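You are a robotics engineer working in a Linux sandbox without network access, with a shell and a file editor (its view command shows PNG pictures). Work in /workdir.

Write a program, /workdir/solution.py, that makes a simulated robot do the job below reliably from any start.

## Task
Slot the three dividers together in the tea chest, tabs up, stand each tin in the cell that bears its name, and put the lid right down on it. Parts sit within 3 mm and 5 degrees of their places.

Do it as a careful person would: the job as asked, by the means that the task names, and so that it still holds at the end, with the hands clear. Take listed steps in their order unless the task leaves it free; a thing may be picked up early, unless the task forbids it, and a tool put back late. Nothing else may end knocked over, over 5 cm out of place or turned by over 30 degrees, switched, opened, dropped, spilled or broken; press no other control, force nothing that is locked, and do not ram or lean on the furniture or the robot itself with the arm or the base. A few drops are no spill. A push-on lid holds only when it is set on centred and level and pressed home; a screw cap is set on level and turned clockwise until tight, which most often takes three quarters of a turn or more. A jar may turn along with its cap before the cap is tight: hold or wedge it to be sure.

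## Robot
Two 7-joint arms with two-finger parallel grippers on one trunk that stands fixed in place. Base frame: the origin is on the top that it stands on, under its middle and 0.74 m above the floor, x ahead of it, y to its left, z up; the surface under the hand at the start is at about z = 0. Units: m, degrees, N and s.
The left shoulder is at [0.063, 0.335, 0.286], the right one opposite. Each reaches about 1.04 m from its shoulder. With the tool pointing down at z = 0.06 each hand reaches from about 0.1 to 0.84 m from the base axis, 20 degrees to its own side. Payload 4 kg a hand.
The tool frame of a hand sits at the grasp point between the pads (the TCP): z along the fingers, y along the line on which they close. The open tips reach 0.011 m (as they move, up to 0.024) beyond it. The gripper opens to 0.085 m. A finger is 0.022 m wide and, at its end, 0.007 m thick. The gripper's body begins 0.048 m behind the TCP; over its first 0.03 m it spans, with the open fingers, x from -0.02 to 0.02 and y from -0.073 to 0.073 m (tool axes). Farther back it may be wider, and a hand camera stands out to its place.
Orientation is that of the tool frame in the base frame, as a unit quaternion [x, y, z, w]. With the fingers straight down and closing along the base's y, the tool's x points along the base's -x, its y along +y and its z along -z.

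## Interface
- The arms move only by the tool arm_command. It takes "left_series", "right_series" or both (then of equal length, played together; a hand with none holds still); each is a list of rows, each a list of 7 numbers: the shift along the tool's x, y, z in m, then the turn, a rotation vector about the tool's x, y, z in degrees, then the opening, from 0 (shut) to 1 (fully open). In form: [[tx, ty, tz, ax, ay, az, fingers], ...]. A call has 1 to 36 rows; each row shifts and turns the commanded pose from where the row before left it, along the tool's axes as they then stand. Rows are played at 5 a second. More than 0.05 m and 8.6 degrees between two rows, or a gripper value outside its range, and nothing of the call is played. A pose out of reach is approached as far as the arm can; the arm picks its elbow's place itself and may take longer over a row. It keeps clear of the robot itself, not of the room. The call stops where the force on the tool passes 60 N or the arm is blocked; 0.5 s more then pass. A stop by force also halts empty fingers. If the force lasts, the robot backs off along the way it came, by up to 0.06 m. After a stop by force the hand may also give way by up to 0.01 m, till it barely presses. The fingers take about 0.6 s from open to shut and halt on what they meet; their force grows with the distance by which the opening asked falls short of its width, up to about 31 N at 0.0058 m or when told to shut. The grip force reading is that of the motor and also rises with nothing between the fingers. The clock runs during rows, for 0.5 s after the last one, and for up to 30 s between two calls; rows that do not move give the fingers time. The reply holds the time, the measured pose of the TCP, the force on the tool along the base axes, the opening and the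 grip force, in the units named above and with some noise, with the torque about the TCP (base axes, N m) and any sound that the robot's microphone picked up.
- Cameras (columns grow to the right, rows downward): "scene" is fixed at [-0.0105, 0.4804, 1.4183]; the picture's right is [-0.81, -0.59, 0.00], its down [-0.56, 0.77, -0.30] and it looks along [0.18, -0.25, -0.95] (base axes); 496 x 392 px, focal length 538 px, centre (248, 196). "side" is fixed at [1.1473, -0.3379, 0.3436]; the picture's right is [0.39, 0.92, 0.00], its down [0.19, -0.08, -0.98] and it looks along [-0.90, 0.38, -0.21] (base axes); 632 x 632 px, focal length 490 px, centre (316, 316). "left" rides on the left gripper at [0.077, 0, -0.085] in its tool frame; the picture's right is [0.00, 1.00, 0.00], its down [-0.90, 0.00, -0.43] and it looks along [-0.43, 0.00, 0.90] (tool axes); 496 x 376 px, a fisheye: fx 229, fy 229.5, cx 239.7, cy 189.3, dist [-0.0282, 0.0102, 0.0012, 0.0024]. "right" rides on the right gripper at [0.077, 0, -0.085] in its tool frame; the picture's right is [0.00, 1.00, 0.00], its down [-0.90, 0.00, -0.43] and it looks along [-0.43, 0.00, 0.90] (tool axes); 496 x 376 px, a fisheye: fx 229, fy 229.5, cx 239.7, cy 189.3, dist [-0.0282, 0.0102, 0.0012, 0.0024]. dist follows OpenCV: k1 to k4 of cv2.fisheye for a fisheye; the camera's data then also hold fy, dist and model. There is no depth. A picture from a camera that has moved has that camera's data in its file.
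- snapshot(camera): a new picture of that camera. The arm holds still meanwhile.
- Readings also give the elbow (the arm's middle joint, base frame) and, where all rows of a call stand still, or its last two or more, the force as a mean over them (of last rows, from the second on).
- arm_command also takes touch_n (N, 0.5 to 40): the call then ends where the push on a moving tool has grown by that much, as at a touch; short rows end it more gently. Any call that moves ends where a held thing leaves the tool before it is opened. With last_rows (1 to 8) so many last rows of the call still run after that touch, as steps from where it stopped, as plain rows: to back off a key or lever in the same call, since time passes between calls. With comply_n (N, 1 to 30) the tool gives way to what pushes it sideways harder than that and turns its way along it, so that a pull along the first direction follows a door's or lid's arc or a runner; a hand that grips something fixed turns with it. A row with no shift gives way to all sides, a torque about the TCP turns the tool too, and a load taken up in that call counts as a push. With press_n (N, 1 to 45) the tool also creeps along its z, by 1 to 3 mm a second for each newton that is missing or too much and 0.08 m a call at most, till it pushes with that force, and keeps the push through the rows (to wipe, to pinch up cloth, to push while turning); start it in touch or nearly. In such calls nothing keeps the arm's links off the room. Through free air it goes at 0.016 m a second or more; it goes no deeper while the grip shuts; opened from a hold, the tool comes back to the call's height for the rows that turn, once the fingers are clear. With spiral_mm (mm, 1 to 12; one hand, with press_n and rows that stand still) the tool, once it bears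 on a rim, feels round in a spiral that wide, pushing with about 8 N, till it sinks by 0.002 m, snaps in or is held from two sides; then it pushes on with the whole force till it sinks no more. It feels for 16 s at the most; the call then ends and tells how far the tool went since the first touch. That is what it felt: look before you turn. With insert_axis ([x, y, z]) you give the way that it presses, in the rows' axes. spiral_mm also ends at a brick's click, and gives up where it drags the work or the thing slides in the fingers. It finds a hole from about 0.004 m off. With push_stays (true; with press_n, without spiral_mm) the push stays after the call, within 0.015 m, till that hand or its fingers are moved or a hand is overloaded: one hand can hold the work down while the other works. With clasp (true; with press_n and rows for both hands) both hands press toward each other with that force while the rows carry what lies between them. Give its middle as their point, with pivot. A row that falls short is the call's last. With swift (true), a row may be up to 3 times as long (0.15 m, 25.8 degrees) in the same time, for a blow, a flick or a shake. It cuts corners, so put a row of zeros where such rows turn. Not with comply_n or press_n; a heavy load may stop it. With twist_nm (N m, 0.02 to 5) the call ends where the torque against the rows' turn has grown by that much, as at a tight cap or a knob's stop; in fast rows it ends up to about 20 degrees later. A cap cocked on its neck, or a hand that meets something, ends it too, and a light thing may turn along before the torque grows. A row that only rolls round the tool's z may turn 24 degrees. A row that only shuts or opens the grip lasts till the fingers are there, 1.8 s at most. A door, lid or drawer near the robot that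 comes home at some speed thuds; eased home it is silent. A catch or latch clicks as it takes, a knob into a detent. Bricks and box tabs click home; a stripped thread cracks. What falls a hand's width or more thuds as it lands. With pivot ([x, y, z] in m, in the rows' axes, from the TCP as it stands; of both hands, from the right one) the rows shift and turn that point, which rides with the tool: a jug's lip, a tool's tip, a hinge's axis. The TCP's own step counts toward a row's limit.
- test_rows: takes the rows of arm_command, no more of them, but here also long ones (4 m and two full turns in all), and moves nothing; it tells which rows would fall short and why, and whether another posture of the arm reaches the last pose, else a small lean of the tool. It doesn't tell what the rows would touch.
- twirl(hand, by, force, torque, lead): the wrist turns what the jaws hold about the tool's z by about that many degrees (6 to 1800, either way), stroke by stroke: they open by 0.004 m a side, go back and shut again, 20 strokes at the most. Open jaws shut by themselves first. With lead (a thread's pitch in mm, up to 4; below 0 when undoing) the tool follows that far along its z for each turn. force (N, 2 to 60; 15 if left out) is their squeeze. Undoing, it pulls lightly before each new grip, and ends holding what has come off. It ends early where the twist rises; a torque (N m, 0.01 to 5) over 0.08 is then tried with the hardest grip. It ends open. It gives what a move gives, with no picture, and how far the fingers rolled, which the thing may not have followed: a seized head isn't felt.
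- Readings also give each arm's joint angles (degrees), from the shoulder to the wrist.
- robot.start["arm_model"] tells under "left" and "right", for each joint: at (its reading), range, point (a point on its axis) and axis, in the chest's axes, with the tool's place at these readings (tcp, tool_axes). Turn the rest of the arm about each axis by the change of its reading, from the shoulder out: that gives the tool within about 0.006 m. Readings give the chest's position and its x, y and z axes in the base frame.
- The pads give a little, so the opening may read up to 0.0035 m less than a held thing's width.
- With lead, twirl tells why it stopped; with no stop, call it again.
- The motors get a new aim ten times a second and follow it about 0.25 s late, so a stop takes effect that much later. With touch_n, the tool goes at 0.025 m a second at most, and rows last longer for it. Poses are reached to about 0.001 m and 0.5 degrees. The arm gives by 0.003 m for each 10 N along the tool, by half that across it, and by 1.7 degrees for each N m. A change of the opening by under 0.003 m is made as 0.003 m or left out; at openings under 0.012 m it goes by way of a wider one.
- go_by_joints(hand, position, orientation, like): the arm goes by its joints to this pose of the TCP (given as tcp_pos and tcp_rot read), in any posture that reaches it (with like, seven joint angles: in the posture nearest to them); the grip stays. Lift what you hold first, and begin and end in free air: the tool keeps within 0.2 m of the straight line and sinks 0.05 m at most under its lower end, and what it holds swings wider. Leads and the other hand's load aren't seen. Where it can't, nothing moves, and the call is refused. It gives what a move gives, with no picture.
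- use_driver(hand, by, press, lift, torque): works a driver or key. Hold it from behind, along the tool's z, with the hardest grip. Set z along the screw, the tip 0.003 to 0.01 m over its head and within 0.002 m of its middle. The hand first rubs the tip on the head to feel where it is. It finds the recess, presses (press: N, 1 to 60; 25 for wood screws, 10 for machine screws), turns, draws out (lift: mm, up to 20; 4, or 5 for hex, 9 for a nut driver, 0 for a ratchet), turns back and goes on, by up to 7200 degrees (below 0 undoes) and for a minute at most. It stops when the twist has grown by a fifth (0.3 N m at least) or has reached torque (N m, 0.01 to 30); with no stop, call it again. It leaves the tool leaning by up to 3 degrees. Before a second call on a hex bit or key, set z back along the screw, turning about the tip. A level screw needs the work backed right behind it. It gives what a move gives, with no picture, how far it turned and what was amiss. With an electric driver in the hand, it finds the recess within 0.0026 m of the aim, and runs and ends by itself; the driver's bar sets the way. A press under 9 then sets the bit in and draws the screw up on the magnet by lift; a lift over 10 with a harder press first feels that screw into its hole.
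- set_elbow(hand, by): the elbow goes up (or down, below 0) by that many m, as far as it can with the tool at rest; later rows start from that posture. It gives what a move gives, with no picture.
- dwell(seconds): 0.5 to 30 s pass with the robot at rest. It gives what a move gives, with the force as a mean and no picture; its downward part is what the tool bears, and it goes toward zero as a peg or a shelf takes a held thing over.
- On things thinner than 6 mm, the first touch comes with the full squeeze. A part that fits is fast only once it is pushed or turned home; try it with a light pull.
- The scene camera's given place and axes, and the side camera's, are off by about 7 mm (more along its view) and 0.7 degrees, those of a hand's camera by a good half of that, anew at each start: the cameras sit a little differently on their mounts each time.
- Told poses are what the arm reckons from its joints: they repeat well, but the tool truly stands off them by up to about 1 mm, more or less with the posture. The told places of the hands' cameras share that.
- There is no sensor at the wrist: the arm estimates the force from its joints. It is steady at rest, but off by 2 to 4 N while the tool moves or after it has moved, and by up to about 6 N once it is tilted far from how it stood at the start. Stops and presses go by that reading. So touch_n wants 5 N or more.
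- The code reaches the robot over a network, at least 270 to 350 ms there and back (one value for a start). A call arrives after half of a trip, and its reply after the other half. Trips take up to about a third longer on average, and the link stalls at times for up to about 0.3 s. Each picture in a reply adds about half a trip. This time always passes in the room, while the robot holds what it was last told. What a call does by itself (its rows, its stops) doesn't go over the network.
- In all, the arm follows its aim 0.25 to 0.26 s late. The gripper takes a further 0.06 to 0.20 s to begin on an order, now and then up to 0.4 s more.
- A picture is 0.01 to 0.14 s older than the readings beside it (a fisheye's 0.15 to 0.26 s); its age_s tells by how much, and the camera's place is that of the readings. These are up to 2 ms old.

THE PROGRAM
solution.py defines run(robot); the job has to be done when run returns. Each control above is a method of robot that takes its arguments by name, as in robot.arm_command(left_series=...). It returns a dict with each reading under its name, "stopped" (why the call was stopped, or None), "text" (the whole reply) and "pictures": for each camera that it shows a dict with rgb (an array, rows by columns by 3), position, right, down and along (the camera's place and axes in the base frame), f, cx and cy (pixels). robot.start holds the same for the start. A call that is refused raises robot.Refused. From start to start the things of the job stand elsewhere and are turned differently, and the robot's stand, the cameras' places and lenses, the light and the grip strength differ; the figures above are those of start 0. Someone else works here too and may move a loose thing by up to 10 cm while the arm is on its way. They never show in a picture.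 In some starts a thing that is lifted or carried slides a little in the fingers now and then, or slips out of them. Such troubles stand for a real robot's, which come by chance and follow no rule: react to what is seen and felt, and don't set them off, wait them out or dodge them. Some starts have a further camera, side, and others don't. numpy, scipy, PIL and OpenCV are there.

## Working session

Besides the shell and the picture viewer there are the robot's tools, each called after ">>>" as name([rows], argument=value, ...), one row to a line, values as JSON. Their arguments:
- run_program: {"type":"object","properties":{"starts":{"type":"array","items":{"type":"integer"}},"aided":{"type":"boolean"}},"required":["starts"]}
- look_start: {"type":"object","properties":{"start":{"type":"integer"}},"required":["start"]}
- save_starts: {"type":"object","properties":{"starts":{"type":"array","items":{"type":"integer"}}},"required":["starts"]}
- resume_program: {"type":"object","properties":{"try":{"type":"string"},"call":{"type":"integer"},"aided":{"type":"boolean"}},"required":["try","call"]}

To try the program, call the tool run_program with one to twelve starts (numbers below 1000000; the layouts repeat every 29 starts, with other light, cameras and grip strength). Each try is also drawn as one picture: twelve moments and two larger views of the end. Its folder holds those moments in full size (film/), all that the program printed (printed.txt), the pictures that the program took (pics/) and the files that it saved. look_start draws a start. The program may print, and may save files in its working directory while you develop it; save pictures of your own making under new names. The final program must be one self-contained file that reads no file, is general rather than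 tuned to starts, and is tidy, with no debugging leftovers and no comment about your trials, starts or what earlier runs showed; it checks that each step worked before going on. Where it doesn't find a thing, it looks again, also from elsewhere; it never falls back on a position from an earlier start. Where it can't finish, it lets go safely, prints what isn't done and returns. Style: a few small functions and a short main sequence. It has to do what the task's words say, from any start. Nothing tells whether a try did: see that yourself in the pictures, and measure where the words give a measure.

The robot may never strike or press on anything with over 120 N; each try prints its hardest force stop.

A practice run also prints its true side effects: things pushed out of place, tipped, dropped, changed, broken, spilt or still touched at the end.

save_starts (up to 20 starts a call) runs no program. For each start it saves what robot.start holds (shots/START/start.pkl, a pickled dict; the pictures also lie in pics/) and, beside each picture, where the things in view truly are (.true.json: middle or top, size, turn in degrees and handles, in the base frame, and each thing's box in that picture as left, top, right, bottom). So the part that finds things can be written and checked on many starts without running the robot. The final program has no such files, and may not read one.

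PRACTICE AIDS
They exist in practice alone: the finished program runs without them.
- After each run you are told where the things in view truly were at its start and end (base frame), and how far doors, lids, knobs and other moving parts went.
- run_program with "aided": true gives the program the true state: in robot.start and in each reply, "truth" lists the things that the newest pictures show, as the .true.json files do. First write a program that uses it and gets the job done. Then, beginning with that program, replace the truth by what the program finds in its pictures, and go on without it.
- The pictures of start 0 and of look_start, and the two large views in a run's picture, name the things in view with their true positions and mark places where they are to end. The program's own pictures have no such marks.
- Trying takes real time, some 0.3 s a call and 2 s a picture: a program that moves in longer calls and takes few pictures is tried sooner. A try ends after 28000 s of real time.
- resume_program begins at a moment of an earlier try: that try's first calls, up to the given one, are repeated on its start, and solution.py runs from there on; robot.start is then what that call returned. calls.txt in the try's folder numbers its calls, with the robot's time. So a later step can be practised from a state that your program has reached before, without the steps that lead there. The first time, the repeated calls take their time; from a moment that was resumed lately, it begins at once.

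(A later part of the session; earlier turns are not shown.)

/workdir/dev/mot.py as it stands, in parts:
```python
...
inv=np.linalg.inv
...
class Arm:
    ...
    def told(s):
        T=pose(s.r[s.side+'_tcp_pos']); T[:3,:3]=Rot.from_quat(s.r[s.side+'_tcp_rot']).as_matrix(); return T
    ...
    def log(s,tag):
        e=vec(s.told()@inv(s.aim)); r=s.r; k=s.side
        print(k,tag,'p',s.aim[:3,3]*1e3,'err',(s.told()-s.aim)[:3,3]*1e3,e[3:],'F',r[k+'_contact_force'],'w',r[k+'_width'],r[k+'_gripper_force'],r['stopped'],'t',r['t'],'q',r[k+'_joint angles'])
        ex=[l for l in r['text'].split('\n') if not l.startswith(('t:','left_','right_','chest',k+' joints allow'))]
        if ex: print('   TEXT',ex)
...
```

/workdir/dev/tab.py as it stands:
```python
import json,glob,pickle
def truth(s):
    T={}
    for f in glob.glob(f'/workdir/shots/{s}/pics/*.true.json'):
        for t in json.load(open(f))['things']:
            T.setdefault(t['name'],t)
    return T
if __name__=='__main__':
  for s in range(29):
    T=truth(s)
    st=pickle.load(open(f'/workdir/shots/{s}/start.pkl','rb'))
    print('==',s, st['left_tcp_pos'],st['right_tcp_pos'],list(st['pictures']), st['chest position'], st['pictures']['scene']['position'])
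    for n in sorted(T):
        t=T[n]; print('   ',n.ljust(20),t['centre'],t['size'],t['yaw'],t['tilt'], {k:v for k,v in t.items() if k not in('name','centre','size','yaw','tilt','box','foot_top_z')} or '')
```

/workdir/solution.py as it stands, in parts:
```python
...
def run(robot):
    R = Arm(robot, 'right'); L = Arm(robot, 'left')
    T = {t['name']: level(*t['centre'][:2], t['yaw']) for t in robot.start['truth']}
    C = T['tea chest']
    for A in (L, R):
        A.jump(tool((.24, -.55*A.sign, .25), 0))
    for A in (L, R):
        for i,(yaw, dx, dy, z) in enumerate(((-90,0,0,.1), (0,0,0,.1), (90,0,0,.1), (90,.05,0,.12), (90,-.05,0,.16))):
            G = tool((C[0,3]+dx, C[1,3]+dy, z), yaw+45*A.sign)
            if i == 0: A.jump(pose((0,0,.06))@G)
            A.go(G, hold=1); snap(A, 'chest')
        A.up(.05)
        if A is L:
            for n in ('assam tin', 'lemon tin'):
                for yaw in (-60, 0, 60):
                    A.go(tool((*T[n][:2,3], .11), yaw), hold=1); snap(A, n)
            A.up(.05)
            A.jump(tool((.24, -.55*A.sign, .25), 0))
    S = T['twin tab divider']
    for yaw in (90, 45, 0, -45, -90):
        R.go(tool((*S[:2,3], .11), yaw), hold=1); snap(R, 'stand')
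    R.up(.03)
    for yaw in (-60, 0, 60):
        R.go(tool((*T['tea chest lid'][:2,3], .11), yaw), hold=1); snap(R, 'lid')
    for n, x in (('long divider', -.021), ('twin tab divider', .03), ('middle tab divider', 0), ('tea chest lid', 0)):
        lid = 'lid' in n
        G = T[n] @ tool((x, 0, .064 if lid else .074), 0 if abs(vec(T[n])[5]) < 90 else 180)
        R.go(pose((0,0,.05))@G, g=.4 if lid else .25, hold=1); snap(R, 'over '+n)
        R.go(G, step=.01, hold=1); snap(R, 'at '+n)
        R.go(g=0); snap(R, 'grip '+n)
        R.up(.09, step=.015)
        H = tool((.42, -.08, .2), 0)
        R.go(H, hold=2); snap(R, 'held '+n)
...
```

View /workdir/dev/m1.png

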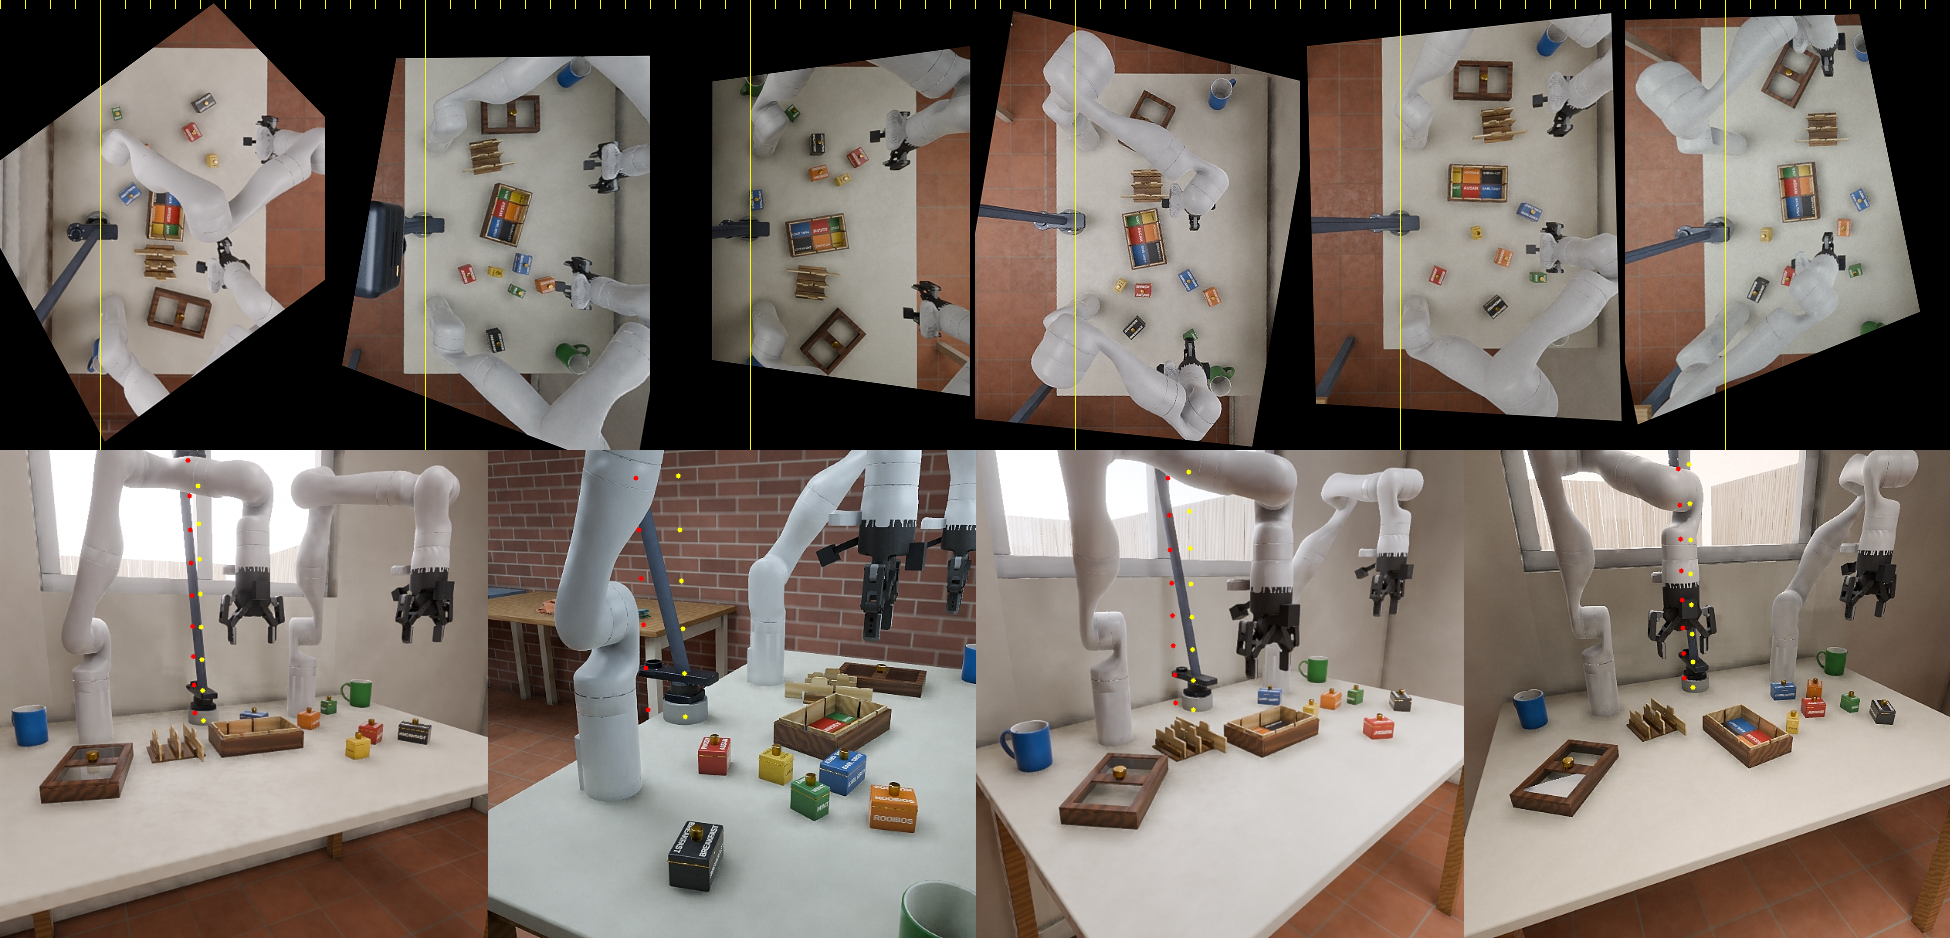

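```bash
cd /workdir; mkdir -p src; cat > src/a_geometry.py <<'E'
"""Slot the dividers into the tea chest, stand the tins in their cells and put the lid on.

Lengths are in mm and angles in degrees; a pose is a 4 x 4 matrix. Every thing is a few painted
boxes. It is found by its colours and then measured by fitting its edges to a hand's picture.
"""
from itertools import product

import cv2
import numpy as np
from numpy.linalg import inv, norm
from scipy.spatial.transform import Rotation


class Trouble(Exception):
    """A step did not work."""


# ---------------------------------------------------------------- poses

def pose(shift=(0, 0, 0), turn=(0, 0, 0)):
    matrix = np.eye(4)
    matrix[:3, :3] = Rotation.from_rotvec(turn, degrees=True).as_matrix()
    matrix[:3, 3] = shift
    return matrix


def upright(x=0, y=0, z=0, yaw=0):
    return pose((x, y, z), (0, 0, yaw))


def raised(place, by):
    return upright(z=by) @ place


def pointing_down(x, y, z, yaw, lean=0):
    """A tool pose; the camera stands out toward yaw, and the wrist leans that way."""
    return upright(x, y, z, yaw) @ pose(turn=(180, 0, 0)) @ pose(turn=(0, -lean, 0))


def step(start, end):
    """Shift and turn from one pose to another, in the axes of the first."""
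    change = inv(start) @ end
    return np.r_[change[:3, 3], Rotation.from_matrix(change[:3, :3]).as_rotvec(degrees=True)]


def near(start, end, mm, degrees):
    change = step(start, end)
    return norm(change[:3]) <= mm and norm(change[3:]) <= degrees


def carry(place, points):
    return points @ place[:3, :3].T + place[:3, 3]


def unit(vectors):
    return vectors / (norm(vectors, axis=-1, keepdims=True) + 1e-12)


def dot(a, b):
    return (a * b).sum(-1)


def wrap(angle):
    return (angle + 180) % 360 - 180


E
cat > src/b_things.py <<'E'
# ---------------------------------------------------------------- the things

# Linear RGB, as a share of the table's. Nothing is measured against a surface that is "vague".
PAINTS = {
    "table": (1, 1, 1), "vague": (0.1, 0.1, 0.1),
    "walnut": (0.20, 0.09, 0.06), "oak": (0.40, 0.21, 0.11), "maple": (1.0, 0.78, 0.45),
    "mint": (0.10, 0.38, 0.13), "assam": (0.80, 0.07, 0.07), "earl grey": (0.08, 0.21, 0.66),
    "lemon": (0.95, 0.70, 0.09), "rooibos": (1.05, 0.30, 0.06), "breakfast": (0.06, 0.06, 0.08),
}
PAINT = {name: number for number, name in enumerate(PAINTS)}
COLOURS = np.array(list(PAINTS.values()))

FLOOR, LEDGE, RIM = 10, 46, 54         # heights in the chest: floor, outer wall and lining
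GROOVES = (-57.5, 15.5)                # where the two cross dividers stand
CELLS = {"lemon": (-80, 30.5, 34), "rooibos": (-21, 30.5, 62), "breakfast": (59, 30.5, 76),
         "mint": (-80, -30.5, 34), "assam": (-21, -30.5, 62), "earl grey": (59, -30.5, 76)}


def mirrored(boxes):
    """Boxes (x0, x1, y0, y1, z0, z1, paint) and their mirror images in x and y."""
    return list(dict.fromkeys((*sorted((i * b[0], i * b[1])), *sorted((j * b[2], j * b[3])), *b[4:])
                              for b in boxes for i in (1, -1) for j in (1, -1)))


def ring(outer, inner, bottom, top, paint):
    return mirrored([(-outer[0], outer[0], inner[1], outer[1], bottom, top, paint),
                     (inner[0], outer[0], -outer[1], outer[1], bottom, top, paint)])


def between_slots(half_length, slots):
    ends = [-half_length, *(x + side for x in slots for side in (-3.5, 3.5)), half_length]
    return list(zip(ends[::2], ends[1::2]))


def chest_boxes():
    lining = [(a, b, *y, FLOOR, RIM, "maple") for a, b in between_slots(104, GROOVES)
              for y in ((58.5, 62.5), (-62.5, -58.5))]
    labels = [(x - length / 2 - 2, x + length / 2 + 2, y - 27, y + 27, FLOOR, FLOOR + 0.3, name)
              for name, (x, y, length) in CELLS.items()]
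    return ([(-111, 111, -69.5, 69.5, 0, FLOOR, "walnut")] + lining + labels
            + ring((111, 69.5), (104, 62.5), 0, LEDGE, "walnut")
            + mirrored([(100, 104, 3.5, 62.5, FLOOR, RIM, "maple")]))


def divider_boxes(half_length, slots_below, slots_above, tabs, half_tab):
    spans = [(*x, 0, 20, "maple") for x in between_slots(half_length, slots_below)]
    spans += [(*x, 20, 40, "maple") for x in between_slots(half_length, slots_above)]
    for x in tabs:
        flat = half_tab - 6
        spans += [(x - flat, x + flat, 40, 58, "maple"),
                  (x - half_tab, x - flat, 40, 58, "vague"), (x + flat, x + half_tab, 40, 58, "vague")]
    return [(a, b, -2.5, 2.5, *rest) for a, b, *rest in spans]


def stand_boxes():
    rails = [(-55, 55, y + 3.3, y + 9.8, 6, 22, "oak") for y in (-45, 0, 45)]
    return mirrored([(-55, 55, -65, 65, 0, 6, "oak")] + rails)


def lid_boxes():
    return (ring((111, 69.5), (95, 53.3), 29, 35, "walnut") + ring((111, 69.5), (106, 64.5), 0, 29, "walnut")
            + [(-16, 16, -69.5, 69.5, 29, 35, "walnut"), (-13, 13, -13, 13, 35, 56, "vague")])


def tin_boxes(name):
    half = CELLS[name][2] / 2
    return [(-half, half, -25, 25, 0, 46, name), (-8, 8, -8, 8, 46, 62, "vague")]


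def gripper_boxes(opening):
    inner = opening / 2
    tip = np.sqrt(57 ** 2 - (inner - 6) ** 2) - 33
    return mirrored([(-11, 11, inner, inner + 8, tip - 38, tip, "vague"),
                     (-13, 13, inner, inner + 14, tip - 38, tip - 16, "vague"),
                     (-15, 15, inner, inner + 32, tip - 60, tip - 34, "vague"),
                     (-20, 20, inner / 2 + 3, 73, -78, tip - 52, "vague"),
                     (-20, 20, -73, 73, -78, -50, "vague")])


class Thing:
    """Boxes at a pose; a thing that rests in or on a holder moves with it."""

    def __init__(self, name, boxes, rounding=0.7, handle=None, home=None, symmetric=True):
        self.name, self.rounding, self.handle, self.home = name, rounding, handle, home
        self.flips = (0, 180) if symmetric else (0,)
        corners = np.array([box[:6] for box in boxes], float)
        self.low, self.high = corners[:, 0::2], corners[:, 1::2]
        self.paint = np.array([PAINT[box[6]] for box in boxes])
        self.holder = self.local = None

    @property
    def pose(self):
        if self.holder is None:
            return self.local
        return None if self.holder.pose is None else self.holder.pose @ self.local

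    def put(self, place, holder=None):
        self.holder = holder
        self.local = place if holder is None else inv(holder.pose) @ place

    def edges(self, spacing):
        """Points along the boxes' edges, each with the normals of the two faces that meet there."""
        found, axes = [], np.eye(3)
        for low, high in zip(self.low, self.high):
            middle, half = (low + high) / 2, (high - low) / 2
            for axis, i, j in product(range(3), (1, -1), (1, -1)):
                count = int(2 * half[axis] / spacing + 0.5)
                first, second = i * axes[axis - 1], j * axes[axis - 2]
                for along in (np.arange(count) * 2 + 1) / max(count, 1) - 1:
                    found.append((middle + half * (first + second + along * axes[axis]), first, second))
        return np.array(found).transpose(1, 0, 2)

    def hit(self, origin, rays):
        """Range, paint and upward share of the surface that each ray meets first."""
        place = inv(self.pose)
        start, slopes = carry(place, origin), 1 / (rays @ place[:3, :3].T + 1e-12)
        reach, paint, top = np.full(len(rays), np.inf), np.zeros(len(rays), int), np.ones(len(rays), bool)
        which = np.arange(len(rays))
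        for low, high in (self.low.min(0)[None], self.high.max(0)[None]), (self.low, self.high):
            a, b = (low - start) * slopes[which, None], (high - start) * slopes[which, None]
            enter = np.minimum(a, b)
            met = np.where((enter.max(2) <= np.maximum(a, b).min(2)) & (enter.max(2) > 0), enter.max(2), np.inf)
            rows = np.nonzero(np.isfinite(met.min(1)))[0]
            which, box = which[rows], met[rows].argmin(1)
        reach[which], paint[which], top[which] = met[rows, box], self.paint[box], enter[rows, box].argmax(1) == 2
        return reach, paint, top

    def gap(self, points):
        """Least distance of the points from the thing."""
        own = carry(inv(self.pose), points)[:, None]
        return norm(np.maximum(np.maximum(self.low - own, own - self.high), 0), axis=2).min()


def first_hit(things, origin, rays):
    hits = np.array([thing.hit(origin, rays) for thing in things], float)
    reach, paint, top = hits[hits[:, 0].argmin(0), :, np.arange(len(rays))].T
    return reach, paint.astype(int), top > 0


E
cat > src/c_sight.py <<'E'
# ---------------------------------------------------------------- sight

CAMERA_IN_TOOL = pose((77, 0, -85), (0, -25.41, 0)) @ pose(turn=(0, 0, 90))


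class Picture:
    """A picture in linear light with the table white, and the camera that took it."""

    def __init__(self, shot, hand=None):
        self.told = pose(1000 * np.asarray(shot["position"]))
        self.told[:3, :3] = Rotation.from_matrix(np.transpose([shot["right"], shot["down"], shot["along"]])).as_matrix()
        self.focal = np.array([shot["f"], shot.get("fy", shot["f"])])
        self.centre, self.dist = np.array([shot["cx"], shot["cy"]]), shot.get("dist")
        light = ((np.asarray(shot["rgb"], np.float32)[..., :3] / 255 + 0.055) / 1.055) ** 2.4
        grey = light.min(2)
        low, high = np.percentile(grey, (70, 90))
        self.light = light / light[(grey >= low) & (grey <= high)].mean(0)
        self.hand, self.fingers = hand, []
        if hand:
            self.tool = self.told @ inv(CAMERA_IN_TOOL)
            self.fingers = [Thing("gripper", gripper_boxes(hand.width))]
            self.fingers[0].put(self.tool)

    @property
    def camera(self):
        return self.told @ self.hand.mount if self.hand else self.told

    def radius(self, angle):
        if self.dist is None:
            return np.tan(np.minimum(angle, 1.5))
        return angle * np.polyval([*self.dist[::-1], 1], angle ** 2)

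    def project(self, points, camera=None):
        seen = carry(inv(self.camera if camera is None else camera), points)
        angle = np.arctan2(norm(seen[..., :2], axis=-1), seen[..., 2])
        return unit(seen[..., :2]) * self.radius(angle)[..., None] * self.focal + self.centre

    def rays(self, pixels):
        flat, angles = (pixels - self.centre) / self.focal, np.linspace(0, 1.4, 1000)
        angle = np.interp(norm(flat, axis=-1), self.radius(angles), angles)[:, None]
        return np.hstack([unit(flat) * np.sin(angle), np.cos(angle)]) @ self.camera[:3, :3].T

    def shows(self, pixels):
        inside = ((pixels > 4) & (pixels < np.array(self.light.shape[1::-1]) - 5)).all(-1)
        return inside if self.dist is None else inside & (norm(pixels - self.centre, axis=-1) < 232)

    def sample(self, pixels):
        flat = pixels.reshape(len(pixels), -1, 2).astype(np.float32)
        return cv2.remap(self.light, flat, None, cv2.INTER_CUBIC).clip(0).reshape(*pixels.shape[:-1], 3)


def outline(picture, group, others, spacing=4):
    """Where the group's edges should show: points, the way across them and the change of colour."""
    eye, points, lines = picture.camera[:3, 3], [], []
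    for thing in group:
        corner, first, second = thing.edges(spacing)
        line = np.cross(first, second)
        across = unit(np.cross(line, corner - carry(inv(thing.pose), eye)))
        across *= np.sign(dot(across, first + second))[:, None]
        against_background = dot(across, first) * dot(across, second) > 0
        bulge = np.where(against_background[:, None], across, unit(first + second))
        rounding = thing.rounding * (abs(corner[:, 2:] - FLOOR) > 0.5)
        points.append(carry(thing.pose, corner + rounding * (bulge - first - second)))
        lines.append(carry(thing.pose, corner + line) - carry(thing.pose, corner))
        points[-1] = np.stack([points[-1], carry(thing.pose, corner)])
    (points, corners), lines = np.hstack(points), np.vstack(lines)
    pixels, distance = picture.project(corners), norm(corners - eye, axis=1)
    tangent = picture.project(corners + lines) - pixels
    everything = group + others + picture.fingers
    keep = picture.shows(pixels) & (norm(tangent, axis=1) * distance > 0.3 * picture.focal[0])
    keep[keep] = first_hit(everything, eye, unit(corners[keep] - eye))[0] > distance[keep] - 0.5
    points, pixels, normal = points[keep], pixels[keep], unit(tangent[keep])[:, ::-1] * (1, -1)
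    beside = pixels + np.array([-2.5, -0.3, 0.3, 2.5])[:, None, None] * normal
    _, paint, top = first_hit(everything, eye, picture.rays(beside.reshape(-1, 2)))
    tone = np.sqrt(COLOURS[paint] * np.where(top, 1, 0.5)[:, None]).reshape(4, -1, 3)
    change = tone[2] - tone[1]
    keep = ((paint.reshape(4, -1) != PAINT["vague"]).all(0) & (norm(change, axis=1) > 0.15)
            & (tone[0] == tone[1]).all(1) & (tone[2] == tone[3]).all(1))
    return points[keep], normal[keep], unit(change[keep])


def find_edges(picture, points, normal, change, reach):
    """The edge of the right colours within reach of each point: its pixel, and whether there is one."""
    offsets = np.arange(-reach - 1.25, reach + 1.3, 0.25)
    pixels, tangent = picture.project(points), normal[:, ::-1] * (1, -1)
    light = picture.sample(pixels[:, None, None] + offsets[:, None, None] * normal[:, None, None]
                           + np.arange(-2, 3)[:, None] * tangent[:, None, None]).mean(2)
    rise, offsets = light[:, 8:] - light[:, :-8], offsets[4:-4]
    tone = np.sqrt((light[:, 8:] + light[:, :-8]).mean(1, keepdims=True) / 2 + 0.01)
    slope = dot(rise / tone, change[:, None])
    before, peak, after = slope[:, :-2], slope[:, 1:-1], slope[:, 2:]
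    merit = (peak >= before) * (peak > after) * (peak > 0.07) * np.sqrt(abs(peak)) / (1 + (offsets[1:-1] / reach) ** 2)
    best = np.arange(len(points)), merit.argmax(1)
    before, peak, after = before[best], peak[best], after[best]
    offset = offsets[1:-1][best[1]] + 0.125 * (before - after) / np.minimum(before - 2 * peak + after, -1e-9)
    return pixels + offset[:, None] * normal, merit[best] > 0


def fit(pictures, group, others, give, about=None, calibrate=False, reaches=(5, 3, 2)):
    """Move group[0] onto the edges seen, by about `give` (mm, degrees) in the axes of `about`.

    With calibrate the camera's place on the hand is found too. Returns the share of edges that match.
    """
    thing, hand = group[0], pictures[0].hand
    first, mount = thing.pose, hand.mount if hand else None
    about = first if about is None else about
    give = np.r_[give, [5, 5, 5, 0.6, 0.6, 0.6] if calibrate else np.zeros(6)]
    free, change = np.nonzero(give)[0], np.zeros(12)

    def moved(change):
        return about @ pose(change[:3], change[3:6]) @ inv(about)

    def misses(change):
        shifted, fix = moved(change), pose(change[6:9], change[9:])
        return np.concatenate([dot(picture.project(carry(shifted, points), camera @ fix) - pixels, normal)
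                               for picture, camera, points, pixels, normal in matches])

    cameras = [picture.camera for picture in pictures]
    for reach in reaches:
        matches, expected = [], 0
        for picture, camera in zip(pictures, cameras):
            points, normal, colours = outline(picture, group, others)
            expected += len(points)
            if len(points):
                pixels, seen = find_edges(picture, points, normal, colours, reach)
                matches.append((picture, camera, carry(inv(moved(change)), points[seen]), pixels[seen], normal[seen]))
        if expected < 20:
            return 0.0
        for _ in range(6):
            miss = misses(change)
            slopes = np.transpose([(misses(change + 0.01 * np.eye(12)[i]) - miss) / 0.01 for i in free])
            weighted = slopes.T / (0.4 ** 2 * (1 + (4 * miss / reach) ** 2))
            change[free] -= np.linalg.solve(weighted @ slopes + np.diag(give[free] ** -2.0),
                                            weighted @ miss + change[free] / give[free] ** 2)
        thing.put(moved(change) @ first, thing.holder)
        if calibrate:
            hand.mount = mount @ pose(change[6:9], change[9:])
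    return (abs(misses(change)) < 0.8).sum() / expected


def search(picture, group, others, span, turns):
    """Move group[0] over the table, by up to span and by one of the turns, to where its edges show best."""
    thing, first = group[0], group[0].pose
    steps = np.arange(-span, span + 1, 2.5)
    shifts = np.array(list(product(steps, steps, [0])))
    best = -np.inf, first
    for turn in turns:
        thing.put(first @ upright(yaw=turn), thing.holder)
        points, normal, change = outline(picture, group, others, spacing=thing.high.max() / 10)
        if len(points) > 10:
            pixels = picture.project(points + shifts[:, None])
            rise = np.sqrt(picture.sample(pixels + 2.5 * normal)) - np.sqrt(picture.sample(pixels - 2.5 * normal))
            score = (np.clip(dot(rise, change) / 0.3, -0.3, 1) * picture.shows(pixels)).sum(1) / (len(points) + 10)
            if score.max() > best[0]:
                best = score.max(), pose(shifts[score.argmax()]) @ thing.pose
    thing.put(best[1], thing.holder)


def likeness(light, paint):
    """How much each pixel looks like the paint, in any shade and with some glare."""
    seen, own = np.log(light + 0.02), np.log(COLOURS[paint] + 0.02)
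    shade = (seen - own).mean(-1)
    off, hue = seen - own - shade[..., None], own - own.mean()
    along = dot(off, unit(hue))
    return np.exp(-0.5 * ((shade / 0.6) ** 2 + (along / (0.12 + 0.3 * norm(hue))) ** 2
                          + (dot(off, off) - along ** 2) / (0.08 + 0.06 * norm(hue)) ** 2))


GRID = 4
TABLE = np.stack(np.meshgrid(np.arange(-100, 760, GRID), np.arange(-820, 820, GRID), [0.0], indexing="ij"), -1)[:, :, 0]


def paint_map(pictures, paint, height):
    """How much each spot of the table, at that height, looks like the paint in the pictures."""
    total, weights = 0, 1e-3
    for picture in pictures:
        points = TABLE + (0, 0, height)
        pixels, rays = picture.project(points), points - picture.camera[:3, 3]
        weight = picture.shows(pixels) * unit(rays)[..., 2] ** 4 * picture.focal[0] / norm(rays, axis=-1)
        for fingers in picture.fingers:
            weight[weight > 0] *= np.isinf(fingers.hit(picture.camera[:3, 3], rays[weight > 0])[0])
        total, weights = total + weight * likeness(picture.sample(pixels), paint), weights + weight
    return (total / weights).astype(np.float32)


def likely_places(pictures, group, others, count=3):
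    """Poses on the table where the group's colours show as from above, the best first, with scores."""
    thing = group[0]
    thing.put(np.eye(4))
    steps = np.arange(-36, 37) * GRID
    below = np.array(list(product(steps, steps, [0.0]))) - (0, 0, 1e6)
    reach, paint, _ = first_hit(group, np.array([0, 0, 1e6]), unit(below))
    height, paint = (1e6 - reach).reshape(73, 73), paint.reshape(73, 73)
    body = np.isfinite(height).astype(np.uint8)
    around = cv2.dilate(body, np.ones((9, 9))) - cv2.dilate(body, np.ones((3, 3)))
    paints = [p for p in np.unique(paint[body > 0]) if p != PAINT["vague"]]
    maps = [paint_map(pictures, p, np.median(height[paint == p])) for p in paints]
    scores, yaws = [], np.arange(0, 360 // len(thing.flips), 6)
    for yaw in yaws:
        spin = cv2.getRotationMatrix2D((36, 36), float(yaw), 1)
        masks = [np.float32((paint == p) / (paint == p).sum() - around / around.sum()) for p in paints]
        scores.append(np.mean([cv2.filter2D(seen, -1, cv2.warpAffine(mask, spin, (73, 73)), borderType=cv2.BORDER_CONSTANT)
                               for seen, mask in zip(maps, masks)], axis=0))
    score, yaw = np.max(scores, axis=0), yaws[np.argmax(scores, axis=0)]
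    for other in others:
        own = carry(inv(other.pose), TABLE)[..., :2]
        score[((own > other.low.min(0)[:2] - 8) & (own < other.high.max(0)[:2] + 8)).all(-1)] = -1
    places = []
    for _ in range(count):
        spot = np.unravel_index(score.argmax(), score.shape)
        places.append((upright(*TABLE[spot], yaw[spot]), score[spot]))
        score[norm(TABLE - TABLE[spot], axis=-1) < 50] = -1
    thing.put(None)
    return places


E
cat > dev/lib.py <<'E'
import sys,pickle,time,glob
sys.path.insert(0,'/workdir/dev')
for f in sorted(glob.glob('/workdir/src/[a-y]_*.py')): exec(compile(open(f).read(),f,'exec'))
from tab import truth
np.set_printoptions(precision=2,suppress=True,linewidth=170)
class FakeHand:
    def __init__(s,width=85): s.width=width; s.mount=np.eye(4); s.pose=None
def make():
    T=dict(chest=Thing('tea chest',chest_boxes(),symmetric=False),stand=Thing('divider stand',stand_boxes(),symmetric=False),lid=Thing('tea chest lid',lid_boxes()),
      long=Thing('long divider',divider_boxes(103.5,[GROOVES[0]],[GROOVES[1]],[-21],20)),twin=Thing('twin tab divider',divider_boxes(62,[],[0],[-30,30],15)),middle=Thing('middle tab divider',divider_boxes(62,[0],[],[0],20)))
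    for n in CELLS: T[n]=Thing(n+' tin',tin_boxes(n),rounding=2.5)
    for n,y in(('long',-45),('twin',0),('middle',45)): T[n].holder=T['stand']; T[n].local=upright(0,y,6)
    return T
def true_pose(t):
    return upright(t['centre'][0]*1e3,t['centre'][1]*1e3,t['foot_top_z'][0]*1e3,t['yaw']+(90 if 'stand' in t['name'] else 0))
def show(pic,group,others=(),sc=2):
    im=(np.clip(pic.light*.55,0,1)**(1/2.2)*255).astype(np.uint8)[...,::-1]; im=cv2.resize(im,None,fx=sc,fy=sc,interpolation=cv2.INTER_CUBIC)
    D=lambda P,c:[cv2.circle(im,tuple(np.round((p+.5)*sc-.5).astype(int).tolist()),1,c,-1) for p in P if abs(p).max()<1e4]
    for f in pic.fingers: D(pic.project(carry(f.pose,f.edges(2)[0])),(0,160,255))
    if group:
        P,n,c=outline(pic,list(group),list(others))
        if len(P):
            q,ok=find_edges(pic,P,n,c,2); px=pic.project(P); good=ok&(norm(q-px,axis=1)<.8)
            D(px[good],(0,255,0)); D(px[~good],(0,0,255))
    return im
E
cat > dev/t_find.py <<'E'
exec(open('/workdir/dev/lib.py').read())
t0=time.time()
for s in map(int,sys.argv[1:]):
    st=pickle.load(open(f'shots/{s}/start.pkl','rb')); tr=truth(s)
    P=[Picture(st['pictures']['scene'])]+[Picture(st['pictures'][k],FakeHand()) for k in('left','right')]
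    T=make(); out=[]; known=[]
    for n in ['chest','lid','stand',*CELLS]:
        g=[T[n]]+[t for t in T.values() if t.holder is T[n]]
        c=likely_places(P,g,known,2); e=step(true_pose(tr[T[n].name]),c[0][0])
        T[n].put(c[0][0]); known.append(T[n])
        y=e[5] if len(T[n].flips)==1 else (e[5]+90)%180-90
        out.append('%s%s %d/%d %.2f>%.2f'%('**' if norm(e[:2])>25 or abs(y)>30 else '',n[:3],norm(e[:2]),y,c[0][1],c[1][1]))
    print(s,' | '.join(out))
print(time.time()-t0)
E
python3 dev/t_find.py $(seq 0 11)
```

```text
0 che 7/-1 0.32>0.08 | lid 14/2 0.49>0.28 | sta 5/2 0.38>0.22 | lem 8/-4 0.23>0.06 | **roo 28/-8 0.17>0.08 | **bre 619/-32 0.34>0.28 | min 12/-2 0.14>0.02 | ass 4/-1 0.24>0.07 | ear 16/1 0.31>0.12
1 che 3/-2 0.29>0.07 | lid 13/-2 0.39>0.27 | sta 12/3 0.37>0.22 | lem 13/7 0.21>0.05 | roo 22/21 0.18>0.06 | **bre 604/-13 0.22>0.19 | min 0/-1 0.19>0.14 | ass 20/-1 0.27>0.09 | ear 2/-1 0.28>0.15
2 che 12/3 0.27>0.08 | lid 12/1 0.34>0.25 | sta 15/0 0.29>0.19 | lem 21/11 0.14>0.04 | roo 3/-1 0.31>0.12 | **bre 473/88 0.38>0.30 | **min 8/49 0.07>0.06 | ass 18/-2 0.06>0.05 | ear 13/-6 0.28>0.11
3 che 12/2 0.24>0.07 | lid 4/4 0.25>0.20 | **sta 12/179 0.30>0.14 | lem 17/-2 0.16>0.03 | roo 24/-12 0.22>0.11 | bre 3/-9 0.14>0.12 | **min 12/57 0.12>0.10 | ass 15/2 0.13>0.05 | **ear 706/41 0.33>0.23
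4 che 6/-2 0.22>0.08 | lid 4/1 0.33>0.20 | sta 5/1 0.30>0.17 | **lem 17/86 0.13>0.05 | **roo 651/-32 0.13>0.11 | **bre 610/5 0.47>0.35 | min 5/3 0.08>0.02 | ass 4/4 0.14>0.07 | ear 11/1 0.17>0.07
5 che 1/-1 0.22>0.07 | lid 8/0 0.40>0.28 | sta 1/2 0.31>0.23 | **lem 10/86 0.15>0.05 | **roo 629/0 0.15>0.11 | **bre 639/10 0.31>0.27 | min 4/0 0.10>0.02 | ass 7/-7 0.08>0.06 | ear 14/2 0.29>0.11
6 che 2/0 0.18>0.08 | lid 6/1 0.56>0.27 | sta 5/2 0.35>0.18 | lem 8/-4 0.13>0.04 | roo 12/6 0.24>0.15 | **bre 629/53 0.43>0.39 | min 5/-1 0.10>0.03 | **ass 1014/32 0.06>0.06 | ear 3/-3 0.21>0.10
7 che 8/1 0.33>0.11 | lid 4/0 0.40>0.25 | sta 3/1 0.35>0.15 | lem 0/-6 0.28>0.04 | roo 13/-6 0.32>0.10 | **bre 440/81 0.26>0.25 | **min 28/47 0.16>0.04 | ass 5/-2 0.26>0.08 | ear 11/-1 0.32>0.13
8 che 2/-1 0.30>0.08 | lid 1/-1 0.32>0.24 | sta 1/0 0.39>0.22 | lem 5/13 0.23>0.04 | roo 12/13 0.29>0.16 | **bre 575/87 0.36>0.32 | min 6/-3 0.06>0.02 | ass 8/0 0.08>0.06 | ear 4/-2 0.30>0.12
9 che 7/0 0.30>0.09 | lid 6/0 0.45>0.22 | sta 1/0 0.34>0.17 | lem 2/-3 0.44>0.07 | roo 12/-11 0.30>0.09 | **bre 427/-19 0.23>0.20 | min 5/7 0.20>0.09 | ass 2/2 0.19>0.04 | ear 6/0 0.22>0.16
10 che 21/-1 0.27>0.09 | lid 21/2 0.29>0.22 | sta 20/-2 0.16>0.13 | lem 4/5 0.37>0.05 | roo 12/-6 0.34>0.08 | bre 7/1 0.25>0.25 | **min 201/-79 0.10>0.09 | ass 11/-6 0.10>0.07 | ear 7/-10 0.34>0.12
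11 che 2/0 0.33>0.10 | lid 2/1 0.35>0.22 | sta 7/-1 0.28>0.17 | lem 10/-8 0.23>0.05 | roo 23/5 0.24>0.14 | **bre 521/25 0.28>0.23 | min 5/9 0.20>0.14 | ass 4/-2 0.25>0.08 | ear 9/-4 0.29>0.13
106.4047498703003
```

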